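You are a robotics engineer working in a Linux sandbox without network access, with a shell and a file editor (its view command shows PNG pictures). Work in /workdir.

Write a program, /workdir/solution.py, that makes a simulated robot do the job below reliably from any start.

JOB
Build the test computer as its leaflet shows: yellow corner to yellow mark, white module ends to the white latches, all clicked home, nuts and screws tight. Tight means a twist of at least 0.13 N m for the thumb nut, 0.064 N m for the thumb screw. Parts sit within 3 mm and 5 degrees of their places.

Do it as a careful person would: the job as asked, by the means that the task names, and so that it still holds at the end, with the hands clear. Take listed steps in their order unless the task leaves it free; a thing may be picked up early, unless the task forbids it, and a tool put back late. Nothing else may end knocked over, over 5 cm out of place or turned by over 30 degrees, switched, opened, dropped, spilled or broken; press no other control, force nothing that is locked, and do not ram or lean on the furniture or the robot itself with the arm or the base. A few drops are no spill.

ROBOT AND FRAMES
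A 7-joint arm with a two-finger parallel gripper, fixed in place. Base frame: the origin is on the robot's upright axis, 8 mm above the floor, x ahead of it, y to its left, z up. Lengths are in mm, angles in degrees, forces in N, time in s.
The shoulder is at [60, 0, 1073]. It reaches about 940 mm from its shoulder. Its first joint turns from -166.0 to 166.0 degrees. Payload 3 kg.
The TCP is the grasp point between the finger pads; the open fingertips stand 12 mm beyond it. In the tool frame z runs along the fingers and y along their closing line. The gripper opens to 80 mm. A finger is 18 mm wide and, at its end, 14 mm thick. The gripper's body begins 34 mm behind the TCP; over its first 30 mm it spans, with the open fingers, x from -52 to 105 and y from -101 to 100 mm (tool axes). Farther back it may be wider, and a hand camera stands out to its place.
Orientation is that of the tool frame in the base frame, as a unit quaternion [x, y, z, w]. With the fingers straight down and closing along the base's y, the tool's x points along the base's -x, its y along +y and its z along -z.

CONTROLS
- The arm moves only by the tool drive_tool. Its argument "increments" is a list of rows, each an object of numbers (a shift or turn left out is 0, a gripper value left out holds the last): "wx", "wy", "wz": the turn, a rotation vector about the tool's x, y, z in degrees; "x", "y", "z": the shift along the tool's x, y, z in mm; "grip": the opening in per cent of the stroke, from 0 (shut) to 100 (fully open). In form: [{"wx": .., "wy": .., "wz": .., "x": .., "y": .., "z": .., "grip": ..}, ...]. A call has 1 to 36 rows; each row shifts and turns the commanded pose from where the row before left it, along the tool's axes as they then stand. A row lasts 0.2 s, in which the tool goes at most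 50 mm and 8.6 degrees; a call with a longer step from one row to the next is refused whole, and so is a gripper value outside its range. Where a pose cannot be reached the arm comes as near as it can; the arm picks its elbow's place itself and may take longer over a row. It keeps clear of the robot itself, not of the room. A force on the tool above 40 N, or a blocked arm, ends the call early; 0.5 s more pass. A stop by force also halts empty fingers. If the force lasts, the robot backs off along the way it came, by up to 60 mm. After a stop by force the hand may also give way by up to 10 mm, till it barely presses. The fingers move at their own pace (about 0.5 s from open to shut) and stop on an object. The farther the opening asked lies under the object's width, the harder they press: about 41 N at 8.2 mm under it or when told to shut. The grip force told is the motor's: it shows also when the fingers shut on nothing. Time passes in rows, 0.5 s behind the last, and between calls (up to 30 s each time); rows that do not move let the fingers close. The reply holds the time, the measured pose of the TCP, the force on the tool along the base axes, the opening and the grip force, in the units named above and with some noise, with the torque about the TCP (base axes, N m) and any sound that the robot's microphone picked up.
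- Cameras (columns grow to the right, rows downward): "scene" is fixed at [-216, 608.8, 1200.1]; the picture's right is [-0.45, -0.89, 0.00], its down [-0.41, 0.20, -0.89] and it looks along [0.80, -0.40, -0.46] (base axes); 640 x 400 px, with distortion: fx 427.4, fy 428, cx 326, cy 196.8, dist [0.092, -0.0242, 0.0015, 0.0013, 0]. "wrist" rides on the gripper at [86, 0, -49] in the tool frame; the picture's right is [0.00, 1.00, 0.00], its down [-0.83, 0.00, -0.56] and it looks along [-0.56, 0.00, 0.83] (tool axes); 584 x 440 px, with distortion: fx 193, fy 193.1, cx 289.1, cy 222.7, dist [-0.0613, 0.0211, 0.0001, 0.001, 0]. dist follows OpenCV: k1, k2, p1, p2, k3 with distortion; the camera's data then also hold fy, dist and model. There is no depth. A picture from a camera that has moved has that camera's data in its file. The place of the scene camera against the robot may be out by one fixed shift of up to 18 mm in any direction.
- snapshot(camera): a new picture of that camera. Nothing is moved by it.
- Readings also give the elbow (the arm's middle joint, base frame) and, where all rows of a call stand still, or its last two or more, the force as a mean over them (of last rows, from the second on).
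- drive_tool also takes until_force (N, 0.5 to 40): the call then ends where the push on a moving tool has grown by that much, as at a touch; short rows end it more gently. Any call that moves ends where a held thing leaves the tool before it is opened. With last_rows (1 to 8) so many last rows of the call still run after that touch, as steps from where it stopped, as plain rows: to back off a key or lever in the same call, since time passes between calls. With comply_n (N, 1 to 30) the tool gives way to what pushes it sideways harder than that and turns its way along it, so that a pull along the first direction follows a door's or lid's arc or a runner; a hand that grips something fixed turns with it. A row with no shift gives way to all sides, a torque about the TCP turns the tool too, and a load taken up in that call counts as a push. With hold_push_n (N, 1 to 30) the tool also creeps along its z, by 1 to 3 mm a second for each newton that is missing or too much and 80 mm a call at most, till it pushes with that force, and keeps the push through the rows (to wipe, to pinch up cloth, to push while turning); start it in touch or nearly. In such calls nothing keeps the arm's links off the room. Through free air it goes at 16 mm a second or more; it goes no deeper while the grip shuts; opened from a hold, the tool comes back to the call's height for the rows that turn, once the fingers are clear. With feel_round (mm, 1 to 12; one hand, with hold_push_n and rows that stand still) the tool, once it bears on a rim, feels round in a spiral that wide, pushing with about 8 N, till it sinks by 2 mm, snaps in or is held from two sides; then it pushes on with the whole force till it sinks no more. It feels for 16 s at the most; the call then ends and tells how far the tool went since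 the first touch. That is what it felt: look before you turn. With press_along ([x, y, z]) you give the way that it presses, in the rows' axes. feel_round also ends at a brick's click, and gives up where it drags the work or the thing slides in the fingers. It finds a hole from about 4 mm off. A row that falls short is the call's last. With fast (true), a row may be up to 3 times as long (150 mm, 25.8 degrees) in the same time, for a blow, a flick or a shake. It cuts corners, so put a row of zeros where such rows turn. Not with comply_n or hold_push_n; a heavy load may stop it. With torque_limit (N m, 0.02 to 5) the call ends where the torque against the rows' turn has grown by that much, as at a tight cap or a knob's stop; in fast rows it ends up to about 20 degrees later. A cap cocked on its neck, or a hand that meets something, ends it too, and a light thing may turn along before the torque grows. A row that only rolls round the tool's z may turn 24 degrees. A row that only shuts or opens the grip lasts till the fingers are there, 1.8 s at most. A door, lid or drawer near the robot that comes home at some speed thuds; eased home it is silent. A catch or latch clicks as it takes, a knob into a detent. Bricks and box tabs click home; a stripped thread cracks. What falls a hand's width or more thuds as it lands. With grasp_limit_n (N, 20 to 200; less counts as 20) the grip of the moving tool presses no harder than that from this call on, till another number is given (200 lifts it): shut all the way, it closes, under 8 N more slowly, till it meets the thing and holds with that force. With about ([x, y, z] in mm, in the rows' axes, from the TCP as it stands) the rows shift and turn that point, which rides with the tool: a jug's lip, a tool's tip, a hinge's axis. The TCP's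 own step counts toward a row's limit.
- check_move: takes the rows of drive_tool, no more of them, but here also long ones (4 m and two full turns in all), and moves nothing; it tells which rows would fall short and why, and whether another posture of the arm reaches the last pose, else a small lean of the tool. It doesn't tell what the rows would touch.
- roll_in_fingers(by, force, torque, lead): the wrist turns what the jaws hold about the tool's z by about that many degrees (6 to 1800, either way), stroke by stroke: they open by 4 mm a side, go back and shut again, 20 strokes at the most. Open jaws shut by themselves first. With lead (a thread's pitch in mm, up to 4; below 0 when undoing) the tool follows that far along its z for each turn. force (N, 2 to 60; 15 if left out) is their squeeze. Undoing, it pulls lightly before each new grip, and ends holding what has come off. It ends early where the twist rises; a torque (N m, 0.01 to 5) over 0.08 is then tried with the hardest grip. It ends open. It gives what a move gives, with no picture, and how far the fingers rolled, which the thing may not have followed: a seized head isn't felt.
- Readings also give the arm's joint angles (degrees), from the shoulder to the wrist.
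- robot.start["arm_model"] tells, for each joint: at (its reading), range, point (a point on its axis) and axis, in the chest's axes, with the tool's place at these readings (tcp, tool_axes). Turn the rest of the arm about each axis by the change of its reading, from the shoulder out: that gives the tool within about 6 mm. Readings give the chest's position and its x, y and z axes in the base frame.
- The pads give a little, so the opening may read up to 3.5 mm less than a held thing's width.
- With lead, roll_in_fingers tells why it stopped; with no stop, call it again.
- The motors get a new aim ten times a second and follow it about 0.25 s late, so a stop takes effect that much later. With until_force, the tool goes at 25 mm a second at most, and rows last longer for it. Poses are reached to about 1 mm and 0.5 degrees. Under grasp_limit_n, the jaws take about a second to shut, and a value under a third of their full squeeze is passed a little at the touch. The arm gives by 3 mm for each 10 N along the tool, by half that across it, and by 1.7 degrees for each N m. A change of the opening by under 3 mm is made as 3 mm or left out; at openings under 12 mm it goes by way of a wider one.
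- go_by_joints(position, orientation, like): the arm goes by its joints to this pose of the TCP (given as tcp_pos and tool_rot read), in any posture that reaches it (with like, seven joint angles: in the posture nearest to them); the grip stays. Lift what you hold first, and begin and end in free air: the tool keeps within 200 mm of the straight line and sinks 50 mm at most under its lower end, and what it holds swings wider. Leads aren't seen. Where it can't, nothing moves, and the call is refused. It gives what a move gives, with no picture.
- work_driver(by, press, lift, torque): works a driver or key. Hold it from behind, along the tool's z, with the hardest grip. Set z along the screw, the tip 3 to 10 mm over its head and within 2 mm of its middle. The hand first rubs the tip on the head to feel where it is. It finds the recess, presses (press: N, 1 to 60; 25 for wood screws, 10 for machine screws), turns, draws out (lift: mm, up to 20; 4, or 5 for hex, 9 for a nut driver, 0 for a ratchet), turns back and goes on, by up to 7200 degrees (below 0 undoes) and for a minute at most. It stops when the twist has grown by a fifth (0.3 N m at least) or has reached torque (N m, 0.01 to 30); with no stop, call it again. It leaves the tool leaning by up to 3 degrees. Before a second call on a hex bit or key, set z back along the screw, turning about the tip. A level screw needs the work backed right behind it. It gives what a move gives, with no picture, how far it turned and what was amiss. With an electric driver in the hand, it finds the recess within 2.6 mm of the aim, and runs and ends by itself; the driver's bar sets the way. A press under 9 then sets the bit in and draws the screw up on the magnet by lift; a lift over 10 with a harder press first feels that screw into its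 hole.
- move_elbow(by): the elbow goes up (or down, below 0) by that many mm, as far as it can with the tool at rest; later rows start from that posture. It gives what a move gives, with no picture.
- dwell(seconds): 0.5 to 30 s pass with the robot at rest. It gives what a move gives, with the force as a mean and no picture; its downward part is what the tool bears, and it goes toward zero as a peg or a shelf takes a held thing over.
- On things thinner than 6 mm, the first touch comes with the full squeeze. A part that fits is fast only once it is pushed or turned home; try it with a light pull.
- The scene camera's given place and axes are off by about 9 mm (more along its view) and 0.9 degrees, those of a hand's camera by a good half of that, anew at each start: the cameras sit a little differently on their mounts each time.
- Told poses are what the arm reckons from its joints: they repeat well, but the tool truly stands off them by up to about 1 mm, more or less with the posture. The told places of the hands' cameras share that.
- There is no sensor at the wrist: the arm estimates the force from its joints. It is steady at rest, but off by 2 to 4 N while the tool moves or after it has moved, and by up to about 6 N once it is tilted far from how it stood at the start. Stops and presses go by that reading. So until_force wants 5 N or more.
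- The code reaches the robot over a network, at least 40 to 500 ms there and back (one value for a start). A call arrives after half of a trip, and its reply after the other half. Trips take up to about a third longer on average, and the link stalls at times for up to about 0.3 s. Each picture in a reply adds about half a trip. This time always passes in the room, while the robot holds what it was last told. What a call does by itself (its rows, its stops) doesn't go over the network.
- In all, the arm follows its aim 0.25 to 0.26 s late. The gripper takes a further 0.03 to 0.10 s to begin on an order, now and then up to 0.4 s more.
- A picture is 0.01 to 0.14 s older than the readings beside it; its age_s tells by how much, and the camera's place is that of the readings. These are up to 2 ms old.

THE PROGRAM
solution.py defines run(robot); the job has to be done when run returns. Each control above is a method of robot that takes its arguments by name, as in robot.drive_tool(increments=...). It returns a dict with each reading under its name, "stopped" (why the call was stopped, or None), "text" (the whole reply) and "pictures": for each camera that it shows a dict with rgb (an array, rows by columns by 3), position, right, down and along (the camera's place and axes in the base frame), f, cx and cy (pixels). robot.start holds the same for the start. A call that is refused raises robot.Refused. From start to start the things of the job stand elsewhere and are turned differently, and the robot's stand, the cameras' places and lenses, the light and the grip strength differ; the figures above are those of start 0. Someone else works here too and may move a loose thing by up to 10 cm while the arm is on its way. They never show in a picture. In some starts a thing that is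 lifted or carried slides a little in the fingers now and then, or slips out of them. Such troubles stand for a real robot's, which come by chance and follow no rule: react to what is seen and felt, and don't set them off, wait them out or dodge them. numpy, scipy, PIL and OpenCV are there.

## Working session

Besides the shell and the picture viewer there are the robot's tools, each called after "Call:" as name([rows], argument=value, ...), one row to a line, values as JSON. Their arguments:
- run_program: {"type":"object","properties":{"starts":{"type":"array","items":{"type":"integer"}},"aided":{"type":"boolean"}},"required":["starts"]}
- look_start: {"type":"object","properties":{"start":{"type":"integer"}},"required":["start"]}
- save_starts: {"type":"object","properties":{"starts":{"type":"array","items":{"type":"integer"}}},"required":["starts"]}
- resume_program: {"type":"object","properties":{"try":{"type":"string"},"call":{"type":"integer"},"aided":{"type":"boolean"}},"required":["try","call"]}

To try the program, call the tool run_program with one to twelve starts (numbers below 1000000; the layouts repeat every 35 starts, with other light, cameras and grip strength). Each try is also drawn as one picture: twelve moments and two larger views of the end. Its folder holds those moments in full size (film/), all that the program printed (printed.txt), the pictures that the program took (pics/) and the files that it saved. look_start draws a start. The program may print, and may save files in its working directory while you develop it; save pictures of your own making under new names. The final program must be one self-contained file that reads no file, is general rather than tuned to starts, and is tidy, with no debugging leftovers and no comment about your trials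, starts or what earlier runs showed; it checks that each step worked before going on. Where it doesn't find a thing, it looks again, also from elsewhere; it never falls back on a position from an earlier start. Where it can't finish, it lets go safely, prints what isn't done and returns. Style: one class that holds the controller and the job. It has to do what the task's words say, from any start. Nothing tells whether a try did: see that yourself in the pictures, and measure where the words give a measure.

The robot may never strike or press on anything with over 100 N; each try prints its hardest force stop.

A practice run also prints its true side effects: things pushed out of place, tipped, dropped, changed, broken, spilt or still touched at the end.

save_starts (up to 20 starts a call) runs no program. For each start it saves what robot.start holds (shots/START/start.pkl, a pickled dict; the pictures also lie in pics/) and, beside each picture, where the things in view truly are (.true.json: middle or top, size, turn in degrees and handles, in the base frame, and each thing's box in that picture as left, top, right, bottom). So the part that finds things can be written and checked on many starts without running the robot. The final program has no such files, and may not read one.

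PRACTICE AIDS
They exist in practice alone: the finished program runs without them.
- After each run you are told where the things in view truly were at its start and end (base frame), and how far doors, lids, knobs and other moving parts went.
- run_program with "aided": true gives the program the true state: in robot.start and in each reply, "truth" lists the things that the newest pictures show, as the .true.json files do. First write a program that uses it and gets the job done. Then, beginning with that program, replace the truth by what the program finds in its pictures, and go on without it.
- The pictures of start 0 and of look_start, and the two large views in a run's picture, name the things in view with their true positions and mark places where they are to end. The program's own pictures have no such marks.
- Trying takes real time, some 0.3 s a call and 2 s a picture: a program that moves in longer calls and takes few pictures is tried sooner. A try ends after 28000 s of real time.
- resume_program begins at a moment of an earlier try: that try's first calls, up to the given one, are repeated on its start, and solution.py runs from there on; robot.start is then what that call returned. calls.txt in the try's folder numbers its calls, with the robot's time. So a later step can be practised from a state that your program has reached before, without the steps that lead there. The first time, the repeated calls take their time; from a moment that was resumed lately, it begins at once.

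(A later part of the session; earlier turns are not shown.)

```bash
cd /workdir; wc -l src/*.py dev/h_*.py; cat dev/lg.sh; cat dev/h_base.py dev/h_full.py
```

```text
   158 src/a_geom.py
   445 src/b_vision.py
   186 src/c_models.py
   155 src/d_finding.py
   138 src/d_grips.py
   185 src/e_arm.py
   280 src/f_sight.py
   124 src/f_think.py
   196 src/g_hand.py
    98 src/h_job.py
     2 src/z_run.py
    60 dev/h_base.py
     2 dev/h_full.py
     6 dev/h_resume.py
    11 dev/h_stock.py
     4 dev/h_survey.py
    22 dev/h_x1.py
    16 dev/h_x2.py
    27 dev/h_x3.py
     8 dev/h_x4.py
  2123 total
#!/bin/bash
# lg.sh [run] [pattern] [width]
d=${1:-.}; [ "$d" = . ] && d=$(ls -t /workdir/runs | head -1)
grep -h '^#' /workdir/runs/$d/log.txt | grep -E "${2:-.}" | sed 's/  */ /g; s/^# //; s/\[ /[/g; s/ \]/]/g; s/np.float64//g' | cut -c1-${3:-200}
import pickle, time, traceback, os
np.set_printoptions(suppress=True, precision=2, linewidth=200)
def fmt(F):
    return '%s ypr %s' % (np.round(F[:3, 3], 1), np.round(Rotation.from_matrix(F[:3, :3]).as_euler('ZYX', degrees=True), 1))
class Spy:
    """wraps the robot: counts calls, logs them, stores pictures"""
    def __init__(s, robot, n0=0):
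        s._r = robot; s.start = robot.start; s.Refused = robot.Refused; s.n = n0; s.log = open('log.txt', 'w'); s.owner = None; s.t0 = time.time(); s.t = 0
        s.truth = robot.start.get('truth')
    def __getattr__(s, name):
        f = getattr(s._r, name)
        def call(**kw):
            s.n += 1
            try: r = f(**kw)
            except s.Refused as e:
                s.log.write('%d %s REFUSED %s\n' % (s.n, name, e)); s.log.flush(); raise
            s.t = r.get('t', s.t)
            k = {a: (b if a != 'increments' else '%d rows grip %s' % (len(b), b[-1].get('grip'))) for a, b in kw.items()}
            skip = ('text', 'pictures', 'truth', 'elbow', 'chest position', 'chest axes', 'tool_rot', 'taken', "joints allow a turn about the tool's z of")
            s.log.write('%d [%.0f] %s %s -> %s\n' % (s.n, time.time() - s.t0, name, k, {a: b for a, b in r.items() if a not in skip and b is not None})); s.log.flush()
            if name == 'snapshot':
                s.truth = r.get('truth'); o = s.owner
                pic = dict(r['pictures'][kw['camera']]); pic['rgb'] = cv2.imencode('.png', pic['rgb'])[1]
                pickle.dump(dict(n=s.n, cam=kw['camera'], pic=pic, truth=s.truth, opening=o.opening, held=o.held and (o.held.kind, o.held.grip)), open('shots.pkl', 'ab'))
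            return r
        return call
def say(*a):
    SPY.log.write('# %d t=%.0f ' % (SPY.n, SPY.t) + ' '.join(str(x) for x in a) + '\n'); SPY.log.flush()
def state(b):
    d = {k: v for k, v in vars(b).items() if k not in ('robot', 'overview', 'covers', 'reading', 'views') and not callable(v)}
    d['things'] = [Record(**{**vars(t), 'shape': None}) for t in b.things]; d['held'] = next((c for c, t in zip(d['things'], b.things) if t is b.held), None)
    d['scene'] = b.scene and Record(eye=b.scene.eye, gains=b.scene.gains)
    d['reading'] = {k: v for k, v in b.reading.items() if k != 'pictures'}
    return d
def checkpoint(b, tag):
    say('CHECKPOINT', tag); pickle.dump(state(b), open('cp_%d.pkl' % SPY.n, 'wb'))
def begin(robot, cp=None):
    global SPY
    SPY = Spy(robot, int(cp.split('_')[-1]) if cp else 0)
    if cp:
        b = Builder.__new__(Builder); vars(b).update(pickle.load(open('/workdir/runs/%s.pkl' % cp, 'rb'))); b.robot = SPY; b.overview = []; b.covers = {}; b.views = []
        for t in b.things: t.shape = SHAPES[t.kind]
        if 'tcp_pos' in robot.start: b.note(robot.start)
    else:
        b = Builder(SPY)
    SPY.owner = b
    return b
TN = {'stick in its stand': 'boot stick', 'processor on its stand': 'processor', 'memory module': 'long memory module'}
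def err(t, frame=None):
    c = carry(t.frame if frame is None else frame, t.shape.middle)
    T = [x for x in SPY.truth or [] if x['name'] == TN.get(t.kind, t.kind)]
    if not T: return ''
    x = min(T, key=lambda x: norm(c - x['centre']))
    return 'ERR %s yaw %s tilt %s z %s' % (np.round(c - x['centre'], 1), x['yaw'], x['tilt'], x['foot_top_z'])
def get(b, kind, k=0): return [t for t in b.things if t.kind == kind][k]
def rep(b, tag, goal=None):
    r = b.reading; F = b.tool @ b.held.grip if b.held else b.tool
    say(tag, fmt(inverse(b.board if goal is None else goal) @ F), 'F', r.get('mean force', r['force']), 'T', r['ft_torque'], 'op', r['opening'], {k: v for k, v in r.items() if k not in ('t', 'tcp_pos', 'tool_rot', 'force', 'mean force', 'ft_torque', 'opening', 'grip_force', 'joint angles', 'elbow', 'chest position', 'chest axes', 'text', 'pictures', 'truth', 'stops so far', "joints allow a turn about the tool's z of") and v is not None and not k.startswith('stopped ')})
def slid(tool, f, t):
    s = step_of(inverse(tool) @ f @ inverse(t.grip)); return '%.1f %.1f %.1fd' % (s[0], s[2], np.degrees(s[4]))
def run(robot):
    b = begin(robot); b.build(); say('END', b.todo)
```

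```bash
cd /workdir; cat src/h_job.py src/g_hand.py
```

```text
    # ------------------------------------------------------------ the job

    def seats(self, kind, place):
        """The poses in which a part fits its place."""
        seat = self.board @ shift(*place)
        if kind == "cooler fan":
            seat = self.base_of(kind).frame @ shift(*np.subtract(place, SINK_SEAT))
        return [seat @ turn(Z, yaw) for yaw in range(0, 360, ENTRIES[kind].symmetry)]

    def bother(self, thing):
        """How hard a part will be to take, as far as is known."""
        picks = [] if thing.frame is None else itertools.islice(self.picks(thing, thing.frame), 3)
        return min((cost + 150 * (grip.use == MOVE) for cost, grip in picks), default=1000) + 40 * len(thing.failed)

    def next_move(self, places):
        """Looks at the parts that are due, and plans the next move of the handiest one."""
        parts = sorted((thing for thing in self.things if thing.kind in places and not thing.fitted), key=self.bother)
        for thing in parts:
            views = self.examine(thing)
            move = views and self.plan(thing, self.seats(thing.kind, places[thing.kind]))
            if move:
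                return move, views
        for thing in parts:
            move = thing.frame is not None and self.plan_shove(thing)
            if move:
                return move, []
        raise LookupError(f"the {parts[0].kind} " + ("was not found" if parts[0].frame is None else "cannot be reached"))

    def inspect(self, thing, seat):
        """Checks in close pictures that a part sits on its seat."""
        before, views = self.board, self.close_views(carry(seat, thing.shape.middle), thing.shape.size.max())
        self.follow_board(views)
        seat = self.board @ inverse(before) @ seat
        found = max((judge(views, thing.kind, frame, spread(1.5, 2), self.screens(thing), (4, 3, 2, 1.5))
                     for frame in (seat, thing.frame)), key=lambda each: each.merit)
        distance, angle = apart(seat @ shift(*thing.shape.middle), found.frame @ shift(*thing.shape.middle))
        say("INSPECT", thing.kind, round(found.merit, 2), fmt(inverse(seat) @ found.frame), err(thing, seat))  # DEVX
        thing.frame = pose(seat[:3, :3] if thing.kind != "heat sink" else turn(Z, heading(found.frame[:, 0]))[:3, :3], found.frame[:3, 3])
        if distance > 2.8 or angle > 5 or found.merit < 0.1:
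            thing.frame = found.frame
            raise RuntimeError(f"the {thing.kind} is not on its seat")

    def carry_out(self, move, views):
        thing = move.thing
        if move.grip is None:
            return self.shove(move)
        say("PLAN", thing.kind, move.grip.use, round(move.cost), fmt(move.grip.tool), "->", fmt(inverse(self.board) @ move.goal))  # DEVX
        self.pick(thing, move.grip, views)
        self.see_in_hand([self.snap()])
        (self.insert if move.final else self.put_down)(move.goal)
        thing.askew = move.final
        self.release(move.grip.opening)
        if move.final:
            if thing.kind in THREADS:
                self.tighten(thing, move.goal)
            self.inspect(thing, move.goal)
            thing.fitted = True

    def fit_parts(self, places):
        """Fits one part of each kind at its place, and strikes it off; a mishap means another try."""
        for _ in range(14 * len(places)):
            move = None
            try:
                move, views = self.next_move(places)
                self.carry_out(move, views)
                if move.thing.fitted:
                    del places[move.thing.kind]
            except (RuntimeError, self.robot.Refused) as mishap:
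                say("MISHAP", mishap, traceback.format_exc().count("\n"), [f.name for f in traceback.extract_tb(mishap.__traceback__)][1:])  # DEVX
                print(f"Trying again: {mishap}")
                if move:
                    move.thing.failed.append(move.grip)
                self.free_hand()
            self.glide(self.aim); checkpoint(self, "move done")  # DEVX
            if not places:
                return
        raise LookupError(f"too many tries with the {' and '.join(places)}")

    def free_hand(self):
        """Recovers from a mishap, even if that brings another."""
        for _ in range(3):
            with contextlib.suppress(RuntimeError, self.robot.Refused):
                return self.recover()
        if self.held:
            self.release(self.opening + 8)

    def build(self):
        self.todo = [dict(step) for step in STEPS]
        try:
            self.find_board()
            self.calibrate_scene()
            self.views += self.survey()
            self.take_stock(self.views)
            for places in self.todo:
                self.fit_parts(places)
        except (LookupError, RuntimeError, self.robot.Refused) as trouble:
            say("GIVE UP", traceback.format_exc())  # DEVX
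            print(f"Not finished ({trouble}). Still to be fitted: {', '.join(itertools.chain(*self.todo))}.")
    # ------------------------------------------------------------ handling

    def set_jaws(self, opening):
        self.drive([self.aim] * 3, opening, grasp_limit_n=200)

    def pick(self, thing, grip, views):
        """Takes a thing in a grip, after a last look from just before it."""
        self.travel(thing.frame @ grip.tool @ shift(z=-HOVER), grip.opening)
        view, screens = self.snap(), self.screens(thing)
        last = judge([view], thing.kind, thing.frame, spread(2, 2), screens, (6, 3, 2))
        say("hover", thing.kind, round(last.merit, 2), round(thing.merit, 2), np.round(step_of(inverse(thing.frame) @ last.frame)[:3], 1), err(thing))  # DEVX
        thing.frame = judge([view] * 2 + views, thing.kind, thing.frame, leeway(thing.kind) / 4, screens, (3, 2, 1.5)).frame
        tool = thing.frame @ grip.tool
        tool = shift(z=max(0, -0.3 - self.off_bench(carry(tool, outline(hand_shape(grip.opening)))))) @ tool
        self.settle(tool, stride=6, until_force=12)
        self.set_jaws(0)
        say("closed", self.opening, "want", round(grip.width, 1), self.reading["grip_force"], self.reading["force"])  # DEVX
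        if not (grip.width - 4.5 if grip.use == FIT else 0.4 * grip.width) < self.opening < grip.width + 3 or self.opening < 0.5:
            self.set_jaws(grip.opening)
            raise RuntimeError(f"the {thing.kind} was not gripped")
        thing.grip, thing.width, self.held = inverse(grip.hold), self.opening, thing
        thing.grip[[0, 2], 3] += (inverse(self.tool) @ thing.frame @ grip.tool)[[0, 2], 3]
        self.glide(shift(z=25) @ self.aim, stride=6, rest=0, until_force=32)
        self.glide(shift(z=35) @ self.aim, stride=15)

    def see_in_hand(self, views):
        """Finds how the held thing sits between the fingers, where it may have slid or swung."""
        thing, tool = self.held, views[0].tool
        firm, loose = spread((0.6, 0.05, 0.6), (0.05, 0.8, 0.05)), spread((3, 0.05, 3), (0.05, 6, 0.05))
        frame, score = fit_shape(views, thing.shape, tool @ thing.grip, firm, anchor=tool, reaches=(5, 3, 2, 1.5))
        slides = [tool @ slide @ thing.grip for slide in (np.eye(4), shift(z=4), shift(3), shift(-3), turn(Y, 8), turn(Y, -8))]
        other = max((fit_shape(views, thing.shape, each, loose, anchor=tool, reaches=(12, 8, 5, 3, 2, 1.5))
                     for each in slides), key=lambda fit: fit[1])
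        say("in hand", thing.kind, self.opening, [(round(s, 2), slid(tool, f, thing)) for f, s in ((frame, score), other)], err(thing, frame))  # DEVX
        thing.grip = inverse(tool) @ (other[0] if other[1] > 1.12 * score + 0.01 else frame)

    def sight(self, seat):
        """Looks at the held thing and at what takes it; returns the seat as the camera sees it from here."""
        view, base = self.snap(), self.base_of(self.held.kind)
        self.see_in_hand([view, self.snap("scene")] if self.scene and ENTRIES[self.held.kind].half else [view])
        frame, score = fit_shape([view], base.shape, base.frame, spread((1.0, 1.0, 0.4), (0.1, 0.1, 0.2)),
                                 anchor=shift(*seat[:3, 3]), reaches=(3, 2, 1.5),
                                 screens=self.screens(base) + [screen(self.held.shape, view.tool @ self.held.grip)])
        say("base", round(score, 2), np.round((inverse(seat) @ frame @ inverse(base.frame) @ seat)[:3, 3], 2))  # DEVX
        return frame @ inverse(base.frame) @ seat

    def base_of(self, kind):
        return next(thing for thing in self.things if thing.kind == ("heat sink" if kind == "cooler fan" else "board"))

    def lead(self, *frames, stride=2.0):
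        """Leads the held thing slowly through poses, in or near touch; returns the force on it."""
        tools = [frame @ inverse(self.held.grip) for frame in frames]
        return self.creep(subdivide([self.aim, *tools], stride, 1.0))

    def creep(self, tools):
        self.drive(tools + tools[-1:] * 2)
        return np.subtract(self.reading["force"], self.unloaded)

    def weigh(self):
        self.drive([self.aim] * 2)
        self.unloaded = np.array(self.reading["mean force"])

    def height_over(self, goal):
        return (self.tool @ self.held.grip - goal)[2, 3]

    def press(self, force):
        """Pushes straight down, giving way sideward, till the force is reached or something clicks."""
        load = np.subtract(self.reading["force"], self.unloaded)
        for _ in range(14):
            if load[2] > (min(force, 10) if self.clicked else force) - 1:
                break
            step = np.r_[load[:2] / 3.5, -np.clip((force - load[2]) / 2.6, 1, 3)]
            load = self.creep([shift(*step * share) @ self.aim for share in (0.5, 1)])
            rep(self, "press", self.dbg)  # DEVX

    def ease_off(self):
        self.creep(subdivide([self.aim, pose(self.aim[:3, :3], self.tool[:3, 3])], 5))

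    def slot_in(self, goal, entry):
        """Sets a long edge into its slot: one end first, against the slot's end, then the other."""
        def tipped(along, height, rise):
            return (goal @ shift(0, along - entry.half, entry.mouth + height)
                    @ turn(X, np.degrees(rise / entry.half / 2)) @ shift(y=entry.half))

        self.lead(tipped(1.6, 2, 5), tipped(1.6, -2.6, 5))
        self.lead(tipped(-2.4, -2.6, 5), stride=1)
        rep(self, "end back", goal)  # DEVX
        self.lead(tipped(-2.4, -2.6, 0), tipped(-1.2, -4.5, 0), stride=1)
        rep(self, "level", goal)  # DEVX

    def peg_in(self, goal, entry):
        """Sets a part on its seat, trying round about till it sinks in; else it is left where it sank most."""
        heights = {}
        for x, y in sorted(itertools.product(range(-2, 3), repeat=2), key=lambda each: np.hypot(*each))[:13]:
            self.lead(goal @ shift(x, y, entry.mouth + 2), goal @ shift(x, y, entry.mouth - 3.5), stride=1.5)
            rep(self, "peg %d %d" % (x, y), goal)  # DEVX
            heights[x, y] = self.height_over(goal)
            if heights[x, y] < max(entry.mouth, *heights.values()) - 0.7 * min(entry.mouth - entry.stop, 2.6):
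                return
            self.lead(goal @ shift(x, y, entry.mouth + 2), stride=5)
        x, y = min(heights, key=heights.get)
        self.lead(goal @ shift(x, y, entry.mouth + 2), goal @ shift(x, y, entry.mouth - 3.5), stride=1.5)

    def insert(self, seat):
        """Brings the held part to its seat and pushes it home."""
        entry = ENTRIES[self.held.kind]
        ahead = shift(0, -3 * bool(entry.half), entry.mouth + 6)
        self.travel(seat @ shift(0, ahead[1, 3], entry.high) @ inverse(self.held.grip))
        for x, y in ((0, 0), (0, -1), (0.8, 0.8), (-0.8, 0)):
            self.settle(self.sight(seat) @ ahead @ inverse(self.held.grip), stride=10, until_force=12)
            self.weigh()
            checkpoint(self, "over " + self.held.kind)  # DEVX
            goal, self.clicked = self.sight(seat) @ shift(x, y), False
            self.dbg = goal  # DEVX
            (self.slot_in if entry.half else self.peg_in)(goal, entry)
            self.press(entry.push)
            self.ease_off()
            rep(self, "eased", goal)  # DEVX
            if self.clicked or self.height_over(goal) < entry.stop + 1.4:
                return
            self.lead(goal @ ahead @ shift(y=-ahead[1, 3], z=4), stride=3)
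        raise RuntimeError(f"the {self.held.kind} did not go home")

    def put_down(self, goal):
        self.travel(shift(z=40) @ goal @ inverse(self.held.grip))
        self.see_in_hand([self.snap()])
        self.glide(shift(z=6) @ goal @ inverse(self.held.grip), stride=10, until_force=12)
        self.weigh()
        self.dbg = goal  # DEVX
        self.lead(goal)
        self.press(3)
        self.ease_off()

    def release(self, opening):
        thing, self.held = self.held, None
        thing.frame = self.tool @ thing.grip
        self.set_jaws(opening)
        self.glide(self.aim @ shift(z=-HOVER), stride=10)

    def shove(self, move):
        self.travel(shift(z=HOVER) @ move.tool, move.opening)
        self.settle(move.tool, stride=6, until_force=10)
        move.thing.frame = shift(*0.8 * move.push) @ move.thing.frame
        self.glide(shift(*move.push) @ move.tool, stride=5, until_force=12)
        self.glide(shift(*HOVER * Z - 2 * unit(move.push)) @ self.aim, stride=10)

    def tighten(self, thing, seat):
        """Runs a nut or screw down between the fingers, till it takes the twist that it needs."""
        thread = THREADS[thing.kind]
        over = pose(self.board[:3, :3], seat[:3, 3]) @ shift(z=thread.height)
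        tools = [over @ turn(Z, yaw + 28) @ DOWNWARD for yaw in (90, 270)]
        tool = next(each for each in tools if self.posture(each) and self.posture(each @ turn(Z, 60)))
        self.travel(tool @ shift(z=-HOVER), thread.opening)
        self.settle(tool, stride=6, until_force=10)
        checkpoint(self, "round " + thing.kind)  # DEVX

        def roll(degrees, twist):
            self.glide(tool, opening=thread.opening, rest=0)
            reply = self.note(self.robot.roll_in_fingers(by=degrees, force=15, lead=0.8, torque=twist))
            self.lose_aim()
            if reply["stopped"] or reply.get("strokes") != 1: rep(self, "rolled %s" % twist, over)  # DEVX
            return "torque asked for" in str(reply["stopped"])

        tight = any(roll(thread.stroke, thread.twists[0]) for _ in range(5000 // thread.stroke))
        if tight:
            roll(56, thread.twists[1])
        self.glide(self.aim @ shift(z=-HOVER), stride=10)
        if not tight:
            raise RuntimeError(f"the {thing.kind} did not get tight")

    def recover(self):
        """Frees the hand after a mishap: what it still holds is laid on the open bench."""
        thing = self.held
        if thing:
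            thing.frame, thing.askew, thing.width = self.tool @ thing.grip, True, 0.0
        if thing and self.opening > 0.5:
            self.glide(shift(z=40) @ self.aim, stride=8)
            self.lay_down(thing)
        elif thing:
            self.held = None
            thing.frame[2, 3] += self.bench + 5 - carry(thing.frame, outline(thing.shape))[:, 2].min()
        if self.clearance(self.aim, self.opening) < 15:
            self.glide(self.aim @ shift(z=-HOVER), stride=10)

    def lay_down(self, thing):
        """Lowers a thing onto the open bench by feel, however it hangs in the fingers."""
        for place in self.open_places(thing, 8):
            tool = turn(Z, heading(place - self.shoulder) - heading(self.aim[:3, 3] - self.shoulder)) @ self.aim
            tool[:3, 3] = place
            tool = shift(z=self.bench + 1 - self.lowest(tool, 80)) @ tool
            if self.reachable(tool) and self.room(hand_shape(80), tool, 10.0) > 5:
                break
        self.travel(shift(z=CRUISE) @ tool)
        with contextlib.suppress(RuntimeError):
            self.glide(tool, stride=5, until_force=6)
        self.release(min(self.opening + 20, 80))
```

```bash
cd /workdir; cat src/e_arm.py src/f_sight.py
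```

```text
class Builder:
    """The controller of the arm and its camera, and the job that they do."""

    def __init__(self, robot):
        self.robot = robot
        model = robot.start["arm_model"]
        self.shoulder = np.add(robot.start["chest position"], model["point"][0])
        self.limits = np.array(model["range"])
        self.clicked = False
        self.note(robot.start)
        self.lose_aim()
        self.mount = inverse(self.tool) @ make_view(robot.start["pictures"]["wrist"]).told
        self.mount_error = np.eye(4)
        self.gains = None
        self.covers = {}
        self.scene = None
        self.views = []
        self.board = None
        self.bench = None
        self.edge = None
        self.things = []
        self.held = None

    # ------------------------------------------------------------ moving

    def note(self, reply):
        self.reading = reply
        self.tool = pose(Rotation.from_quat(reply["tool_rot"]).as_matrix(), reply["tcp_pos"])
        self.opening = reply["opening"]
        self.clicked |= any(sound in str(reply.get("heard")) for sound in ("snap", "click"))
        return reply

    def lose_aim(self):
        self.aim, self.aim_doubt = self.tool, np.diag(spread(1.0, 0.5) ** 2)

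    def rows_for(self, poses, opening=None):
        """The rows that lead through the poses, and the commanded pose at their end; the jaws open late."""
        aim, rows = self.aim, []
        for goal in poses:
            step = step_of(inverse(aim) @ goal)
            step = np.round(np.r_[step[:3], np.degrees(step[3:])], 1)
            aim = aim @ nudge(np.r_[step[:3], np.radians(step[3:])])
            rows.append(dict(zip(("x", "y", "z", "wx", "wy", "wz"), step.tolist())))
            if opening is not None and (opening < self.opening or len(rows) >= len(poses) // 2):
                rows[-1]["grip"] = float(np.clip(opening / 0.8, 0, 100))
        return rows, aim

    def drive(self, poses, opening=None, **options):
        """Sends one row for each pose and keeps track of the commanded pose."""
        for first in range(0, len(poses), 36):
            rows, aim = self.rows_for(poses[first:first + 36], opening)
            carried = adjoint(inverse(aim) @ self.aim)
            self.note(self.robot.drive_tool(increments=rows, **options))
            self.aim, self.aim_doubt = aim, carried @ self.aim_doubt @ carried.T
            if self.reading["stopped"]:
                self.lose_aim()
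                raise RuntimeError(self.reading["stopped"])
            if self.held and self.opening < 0.4 * self.held.width:
                raise RuntimeError(f"the {self.held.kind} slipped")

    def glide(self, *goals, stride=45, opening=None, rest=1, **options):
        """Moves in straight lines through free air; the pose reached tells more about the commanded one."""
        self.drive(subdivide([self.aim, *goals], stride) + [goals[-1]] * rest, opening, **options)
        distance, angle = apart(self.aim, self.tool)
        if distance > 12 or angle > 3:
            self.lose_aim()
            raise RuntimeError("the arm fell short")
        doubt = self.aim_doubt + np.diag(spread(0.05, 0.01) ** 2)
        gain = doubt @ np.linalg.inv(doubt + np.diag(spread(0.32, 0.2) ** 2))
        self.aim = self.aim @ nudge(gain @ step_of(inverse(self.aim) @ self.tool))
        self.aim_doubt = doubt - gain @ doubt
        if apart(self.aim, self.tool)[0] > 1.2:
            self.lose_aim()

    def settle(self, goal, **options):
        """Moves to a pose nearby, as exactly as the arm can."""
        for _ in range(3):
            self.glide(goal, **options)
            distance, angle = apart(goal, self.tool)
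            if distance < 0.8 and angle < 0.5:
                return

    def posture(self, tool):
        """A comfortable posture for a tool pose, or None."""
        found = postures(tool, self.shoulder, self.limits)
        strain = (np.abs(found.swivel) + 6 * np.maximum(12 - found.slack, 0)
                  + 1.5 * np.maximum(np.abs(found.joints[:, 4]) - 75, 0))
        if len(strain) == 0 or strain.min() > 60:
            return None
        best = np.argmin(strain)
        return Record(joints=found.joints[best], wrist=found.wrist[best], elbow=found.elbow[best], strain=strain[best])

    def room(self, shape, frame, limit, ignore=()):
        """How far a shape is from the things on the bench, up to a limit."""
        for thing in self.things:
            if thing.frame is not None and thing is not self.held and not any(thing is each for each in ignore):
                limit = gap(shape, frame, thing.shape, thing.frame, limit)
        return limit

    def lowest(self, tool, opening):
        return carry(tool, outline(hand_shape(opening)))[:, 2].min()

    def off_bench(self, points):
        """How far the nearest of some points is from the bench, above it or in front of its edge."""
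        distances = points[:, 2] - self.bench
        if self.edge is not None:
            distances = np.maximum(distances, (self.edge[:3, 3] - points) @ self.edge[:3, 1])
        return distances.min()

    def clearance(self, tool, opening, limit=20.0, ignore=()):
        """How far the hand is from the bench and what is on it, up to a limit."""
        hand = hand_shape(opening)
        return self.room(hand, tool, min(limit, self.off_bench(carry(tool, outline(hand)))), ignore)

    def reachable(self, tool):
        found = self.posture(tool)
        if found is None:
            return False
        joints = np.array([found.wrist, found.elbow, (found.wrist + found.elbow) / 2])
        return self.off_bench(joints) > 90 and all(self.room(SHAPES["joint"], shift(*joint), 1.0) > 0 for joint in joints)

    def routes(self, goal, joints):
        """Ways to a pose that lead up, round the shoulder and down, the lowest first."""
        ends = [to_polar(self.shoulder, self.aim, self.reading["joint angles"]),
                to_polar(self.shoulder, goal, joints)]
        shares = np.linspace(0, 1, 41)[:, None]
        for lift, inward in ((0, 0), (40, 0), (40, 70), (90, 130), (150, 60), (40, -90)):
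            values = ends[0] + shares * (ends[1] - ends[0])
            values[:, 1] -= inward * np.minimum(1, 3 * np.sin(np.pi * shares[:, 0]))
            path = []
            for tool in (from_polar(self.shoulder, each) for each in values):
                low = self.lowest(tool, self.opening)
                if self.held:
                    low = min(low, carry(tool @ self.held.grip, outline(self.held.shape))[:, 2].min())
                path.append(shift(z=max(0, self.bench + CRUISE + lift - low)) @ tool)
            path = subdivide([self.aim, *path, goal], 7, 1.3)
            kept = [self.aim]
            for tool, following in zip(path, path[1:]):
                if max(np.divide(apart(kept[-1], following), (44, 7.7))) > 1:
                    kept.append(tool)
            yield kept[1:] + [goal]

    def free(self, tool, opening, limit=18.0):
        room = self.clearance(tool, opening, limit)
        return self.room(self.held.shape, tool @ self.held.grip, room) if self.held else room

    def in_reach(self, path):
        rows = self.rows_for(path[::-(len(path) // 36 + 1)][::-1])[0]
        return "would fall short" not in self.robot.check_move(increments=rows)

    def travel(self, goal, opening=None):
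        """Goes to a pose anywhere over the bench."""
        found = self.posture(goal)
        if found is None:
            raise RuntimeError("a pose is out of reach")
        narrow = self.opening if opening is None else min(opening, self.opening)
        ends = min(self.free(self.aim, narrow), self.free(goal, narrow))
        distance, angle = apart(self.aim, goal)
        direct = [subdivide([self.aim, goal], 25)] if distance < 110 and angle < 40 else []
        for path in itertools.chain(direct, self.routes(goal, found.joints)):
            if (all(self.free(tool, narrow) > min(ends - 0.3, ends * 0.6) for tool in subdivide([self.aim, *path], 23))
                    and all(map(self.reachable, path[:-1])) and self.in_reach(path)):
                self.glide(*path, opening=opening, rest=2)
                break
        else:
            say("BY JOINTS", round(ends, 1))  # DEVX
            self.go_by_joints(goal, found.joints, opening)
        if apart(goal, self.tool)[0] > 1.5:
            self.glide(goal)

    def aloft(self, tool):
        """The highest pose in reach over a given one, up to a safe height."""
        poses = [shift(z=rise) @ tool for rise in np.arange(0, self.bench + 330 - tool[2, 3], 20)]
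        return [tool, *itertools.takewhile(self.posture, poses)][-1]

    def go_by_joints(self, goal, joints, opening):
        """The high way round, which also brings the arm into a fresh posture."""
        end = self.aloft(goal)
        self.glide(self.aloft(self.aim))
        self.note(self.robot.go_by_joints(position=end[:3, 3].tolist(), like=joints.tolist(),
                                          orientation=Rotation.from_matrix(end[:3, :3]).as_quat().tolist()))
        self.lose_aim()
        if self.reading["stopped"]:
            raise RuntimeError(self.reading["stopped"])
        self.glide(goal, opening=opening, rest=2)
    # ------------------------------------------------------------ seeing

    def prepare(self, picture, on_hand=True):
        """A picture as a view, with the camera's true place and the parts that the hand hides."""
        view = make_view(picture)
        if on_hand:
            view.eye, view.tool = view.told @ self.mount_error, view.told @ inverse(self.mount)
            view.gains = view.gains if self.gains is None else self.gains
            key = round(self.opening), *np.round(self.mount_error[:3, 3], 1)
            if key not in self.covers:
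                self.covers[key] = cover_of(view, hand_shape(self.opening), view.tool)
            view.cover = self.covers[key]
        elif self.scene:
            view.eye, view.gains = self.scene.eye, self.scene.gains
            view.cover = cover_of(view, hand_shape(self.opening), self.tool)
        return view

    def snap(self, camera="wrist"):
        return self.prepare(self.robot.snapshot(camera=camera)["pictures"][camera], camera == "wrist")

    def viewpoint(self, target, way, distance, leans=(0, -20, -38, 20), rolls=range(-195, 110, 15), ideal=22):
        """The nearest tool pose whose camera sees the target from the given side, well clear of the fingers."""
        bearing = heading(target - self.shoulder)
        now = to_polar(self.shoulder, self.aim, self.reading["joint angles"])[5]
        homeward = unit(self.shoulder + 250 * Z - target)
        options = []
        for lean, roll, (share, farther) in itertools.product(
                leans, rolls, ((0, 1), (0, 1.2), (0, 1.45), (0.3, 1.2), (0.5, 1.6), (0.7, 2.2))):
            toward = unit((1 - share) * unit(np.asarray(way, float)) + share * homeward)
            tool = from_polar(self.shoulder, (bearing, 0, 0, 0, lean, roll))
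            tool[:3, 3] = target + toward * distance * farther - tool[:3, :3] @ self.mount[:3, 3]
            right, down, along = -toward @ (tool @ self.mount)[:3, :3]
            above, aside = np.degrees(np.arctan2([-down, abs(right)], along))
            if -12 < above < 37 and aside < 35 and self.lowest(tool, 80) > self.bench + 85:
                cost = abs(roll - now) + 2 * abs(above - ideal) + 1.5 * aside + 500 * share + 300 * farther
                options.append((cost, len(options), tool))
        for _, _, tool in sorted(options):
            if self.reachable(shift(*-12 * homeward) @ tool) and self.reachable(tool) and self.free(tool, 80) > 15:
                return tool
        return None

    def look(self, target, way=Z, distance=150.0, **wishes):
        tool = self.viewpoint(np.asarray(target, float), way, distance, **wishes)
        if tool is None:
            return []
        self.travel(tool, None if self.held else 80)
        return [self.snap()]

    def spot_board(self, views):
        """The likeliest pose of the board, which faces the robot, in these views."""
        guesses = []
        for view in views:
            for pixel in blobs(cv2.blur(likeness(colours(view, all_pixels(view, 1)), "teal"), (13, 13)) > 0.2, 300)[:3]:
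                for drop in range(190, 440, 25):
                    place = on_level(view, pixel, self.shoulder[2] - drop)
                    if norm(place[:2] - self.shoulder[:2]) < 800:
                        guesses += [shift(*place) @ turn(Z, heading(place) - yaw) for yaw in range(15, 166, 10)]
        found = search_shape(views, SHAPES["board"], guesses, spread(15, (0, 0, 6)), rounds=14) if guesses else []
        return found[0] if found and found[0].share > 0.1 else None

    def set_board(self, frame):
        """Takes a pose for the board, and for what is known to stand round it."""
        self.board, self.bench, self.things = frame, frame[2, 3] + BENCH, []
        self.add("board", frame).fitted = True
        self.add("backdrop", frame @ BACKDROP)

    def white_balance(self, views):
        """Takes the bench round the board for grey."""
        ring = [(x, y, BENCH) for x in range(-200, 201, 10) for y in range(-200, 220, 10) if y < -145 or y > 190]
        greys = []
        for view in views:
            points = carry(self.board, ring)
            points = points[in_sight(view, points, [screen(SHAPES["board"], self.board)], 3.0)]
            greys.append(sample(view.image, project(view, points))[:, :3])
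        for view in views:
            view.gains = np.float32(0.55 / np.median(np.vstack(greys), axis=0))
        return views[0].gains

    def find_board(self):
        """Finds the board, and on it the true place of the hand's camera."""
        height = self.tool[2, 3]
        views = [self.prepare(self.robot.start["pictures"][name], name == "wrist") for name in ("scene", "wrist")]
        for bearing in (None, 30, -20, 75, -65):
            if bearing is not None:
                self.travel(from_polar(self.shoulder, (bearing, 430, height, 0, 0, 0)))
                views = [self.snap()]
            found = self.spot_board(views)
            self.bench, self.things = height - 300, []
            if found is None:
                continue
            place = found.frame[:3, 3] - self.shoulder
            views = views[-1:]
            for inward, roll in ((110, 0), (0, -35)):
                self.travel(from_polar(self.shoulder, (heading(place), norm(place[:2]) - inward,
                                                       min(height, found.frame[2, 3] + 240), 0, 0, roll)))
                views.append(self.snap())
            self.set_board(found.frame)
            self.gains = self.white_balance(views)
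            found = self.spot_board(views)
            if found is not None and found.share > 0.35 and self.calibrate(views[1:], found.frame):
                return
        raise RuntimeError("the board was not found")

    def calibrate(self, views, frame):
        """Looks at the board from all round; tells whether the pictures agree."""
        shape = SHAPES["board"]
        self.set_board(fit_shape(views[-1:], shape, frame, spread(20, (0.01, 0.01, 5)), reaches=(10, 7, 5, 3, 2))[0])
        score = 0.0
        for roll, way in ((-80, (0.1, -0.1, 1)), (-110, (-0.5, -0.3, 1)), (-180, (0, -0.25, 1)), (-170, (0, 0.35, 1)),
                          (0, (0, -0.55, 1)), (10, (0, 0.1, 1)), (85, (0.1, -0.3, 1))):
            views += self.look(self.board[:3, 3], self.board[:3, :3] @ way, 215, rolls=(roll,), ideal=12)
            frame, self.mount_error, score = fit_mount(views, shape, self.board, self.mount_error, (12, 8, 5, 3))
            self.set_board(frame)
        self.gains = self.white_balance(views)
        frame, self.mount_error, score = fit_mount(views, shape, self.board, self.mount_error, (3, 2, 1.5))
        self.set_board(frame)
        self.views = views
        return score > 0.15

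    def calibrate_scene(self):
        """Finds the true place of the scene camera from the board in its first picture."""
        view = make_view(self.robot.start["pictures"]["scene"])
        self.white_balance([view])
        frame = search_shape([view], SHAPES["board"], [self.board], spread(12, 0.1), rounds=14)[0].frame
        frame, score = fit_shape([view], SHAPES["board"], frame, spread(10, 0.9), reaches=(6, 4, 3, 2, 1.5))
        view.eye = self.board @ inverse(frame) @ view.eye
        self.scene = view if score > 0.15 else None
        say("scene", round(score, 2), fmt(inverse(self.board) @ frame))  # DEVX

    def follow_board(self, views):
        """Checks in fresh views that the board is where it was; if not, all that is fitted has gone with it."""
        frame, _ = fit_shape(views, SHAPES["board"], self.board, spread((4, 4, 0.01), (*LEVEL, 1.5)),
                             reaches=(8, 5, 3, 2), screens=self.screens(self.things[0]))
        distance, angle = apart(frame, self.board)
        if distance > 0.8 or angle > 0.3:
            say("BOARD MOVED", fmt(inverse(self.board) @ frame))  # DEVX
            for thing in self.things:
                thing.frame = frame @ inverse(self.board) @ thing.frame if thing.fitted else thing.frame
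            self.board = frame

    def survey(self):
        """Pictures of the whole work area."""
        views = []
        for x, y in ((-100, -160), (-250, -120), (-400, -110), (-420, 60), (-330, 200), (-205, 60), (-120, 190),
                     (110, 190), (290, 170), (430, 120), (410, -70), (230, -110)):
            views += self.look(carry(self.board, (x, y, BENCH)), Z, 230, ideal=5, rolls=range(-30, 31, 15)) or self.look(
                carry(self.board, (x, y, BENCH)), Z, 230)
        return views

    def add(self, kind, frame=None):
        self.things.append(Record(kind=kind, shape=SHAPES[kind], frame=frame, merit=0.0, fitted=False, askew=False,
                                  failed=[]))
        return self.things[-1]

    def screens(self, *but):
        return [screen(thing.shape, thing.frame) for thing in self.things
                if thing.frame is not None and thing.kind not in ("other work", "pedestal")
                and not any(thing is each for each in (self.held, *but))]

    def sightings(self, thing, views, near=None, within=170):
        """Poses that the views suggest for a thing, anywhere on the bench or near a place; the likeliest first."""
        kind, doubt = thing.kind, leeway(thing.kind, thing.askew)
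        mates = [other for other in self.things if other is thing or {kind, other.kind} in NESTED]
        for frame in self.hunches(thing):
            found = max((judge(views, kind, each, doubt / 2, self.screens(thing), (8, 5, 3, 2, 1.5))
                         for each in [frame] + twins(kind, frame)), key=lambda each: each.merit)
            found.merit *= thing.askew or self.room(thing.shape, found.frame, 1.0, mates) > -3
            yield found
        xs, ys = np.arange(-550, 520, 3.0), np.arange(-205, 320, 3.0)
        if near is not None:
            x, y, _ = np.clip(carry(inverse(self.board), near), (-550, -205, 0), (520, 320, 0))
            xs, ys = xs[np.abs(xs - x) < within], ys[np.abs(ys - y) < within]

        def on_top_of(bases, rise):
            screens = self.screens(thing, *bases)
            grid = carry(self.board, np.stack(np.meshgrid(xs, ys, BENCH + rise), axis=-1)[:, :, 0])
            for place in spots(views, kind, grid, screens):
                if not bases or any(gap(thing.shape, shift(*place), base.shape, base.frame, 20.0) < 20 for base in bases):
                    found = identify(views, kind, place, self.bench + rise, doubt, screens)
                    found.merit *= self.room(thing.shape, found.frame, 1.0, mates) > -3
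                    yield found

        searches = [on_top_of([], 0)]
        if thing.askew:
            searches += [on_top_of(self.things[:1], -BENCH), on_top_of([
                other for other in self.things if other.kind in STANDS and other.frame is not None], 12)]
        for each in itertools.zip_longest(*searches):
            yield from filter(None, each)

    def seek(self, thing, views, near=None, tries=4, within=170):
        """The best of the first few sightings."""
        best = Record(frame=None, merit=0.0)
        for count, found in enumerate(itertools.islice(self.sightings(thing, views, near, within), tries)):
            best = max(best, found, key=lambda each: each.merit)
            if best.merit > max(1.0 - 0.1 * count, 0.75):
                break
        return best

    def hunches(self, thing):
        """Poses worth a try: where a thing was last seen, and cards and their rack together."""
        frames = [] if thing.frame is None else [thing.frame]
        for other in self.things:
            if other.frame is not None and other.kind == "card rack" and thing.kind in RACK_SLOTS:
                frames += [other.frame @ turn(Z, yaw) @ shift(*RACK_SLOTS[thing.kind]) for yaw in (0, 180)]
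            if other.frame is not None and other.kind in RACK_SLOTS and thing.kind == "card rack" and other.frame[2, 2] > 0.9:
                level = shift(*other.frame[:2, 3], self.bench) @ turn(Z, heading(other.frame[:, 1]) - 90)
                frames.append(level @ shift(x=-RACK_SLOTS[other.kind][0]))
        return frames

    def take_stock(self, views):
        """Finds the parts, and what stands round them; what was found first helps with the rest."""
        shape, doubt = SHAPES["leaflet"], spread((40, 40, 0.5), (*LEVEL, 6))
        nearest = sorted(views, key=lambda view: -sharpness(view, (self.board @ BACKDROP)[:3, 3]))[:5]
        fits = [fit_shape(nearest, shape, self.board @ shift(x, y + 250) @ turn(Z, yaw) @ shift(y=-250) @ BACKDROP, doubt,
                          reaches=(14, 8, 4, 2), screens=self.screens()[:1])
                for x in (-40, 0, 40) for y in (-45, -15, 15) for yaw in (-5, 5)]
        edge = self.board @ FRONT_EDGE
        self.edge = fit_shape([view for view in views if (inverse(edge) @ view.eye)[1, 3] < 155], SHAPES["bench"], edge,
                              spread((0.01, 20, 0.01), (*LEVEL, 3)), anchor=edge, reaches=(10, 6, 3, 2))[0]
        self.things[1:] = []
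        self.add("pedestal", shift(*self.shoulder))
        self.add("flanks", self.board @ BACKDROP)
        self.add("other work", self.board @ shift(z=BENCH))
        self.add("leaflet", max(fits, key=lambda fit: fit[1])[0])
        wanted = [self.add(kind) for kind in STOCK]
        for thing in wanted:
            found = self.seek(thing, views, tries=6)
            if found.merit > 0.4:
                thing.frame, thing.merit = found.frame, found.merit
        for thing in wanted:
            if thing.merit < 0.8 and thing.kind in GROUPS and not self.examine(thing):
                raise LookupError(f"no sight of the {thing.kind}")
        self.unpack()

    def unpack(self):
        """Tells apart the things that were found together with their stands."""
        for group in [thing for thing in self.things if thing.kind in GROUPS]:
            self.things = [thing for thing in self.things if thing is not group]
            for kind, offset in GROUPS[group.kind]:
                self.add(kind, None if group.frame is None else group.frame @ shift(*offset))

    def close_views(self, place, size):
        """Pictures of a place from above and from two sides."""
        inward = unit(np.r_[(self.shoulder - place)[:2], 0])
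        sideward = np.cross(Z, inward)
        views = []
        for way in (Z + 0.1 * inward, Z + 0.6 * sideward + 0.3 * inward, Z - 0.6 * sideward + 0.3 * inward):
            views += self.look(place, way, 120 + 0.25 * size, ideal=15)
        return views

    def leads(self, thing):
        """Poses at which to look for a thing: where it was, round about there, then all over the bench."""
        last = thing.frame
        if last is not None:
            yield last
            place = carry(last, thing.shape.middle)
            found = self.seek(thing, self.close_views(place, 300), place, tries=8)
            if found.merit > 0.3:
                yield found.frame
        for fresh in (False, True):
            self.views = self.survey() if fresh else self.views
            found = sorted(itertools.islice(self.sightings(thing, self.views), 14), key=lambda each: -each.merit)
            yield from (each.frame for each in found[:4] if each.merit > 0.15)

    def examine(self, thing):
        """Takes close pictures of a thing and fits its pose; returns the pictures, or none if it is not found."""
        for frame in self.leads(thing):
            for _ in range(3):
                thing.frame, place = frame, carry(frame, thing.shape.middle)
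                views = self.close_views(place, thing.shape.size.max())
                found = self.seek(thing, views, place, within=120)
                say("close", thing.kind, round(found.merit, 2), found.frame is not None and fmt(inverse(self.board) @ found.frame))  # DEVX
                if found.merit < 0.6:
                    break
                frame = found.frame
                if norm(carry(frame, thing.shape.middle) - place) < 25:
                    thing.frame, thing.merit = frame, found.merit
                    return views
            thing.frame = None
        return []
```

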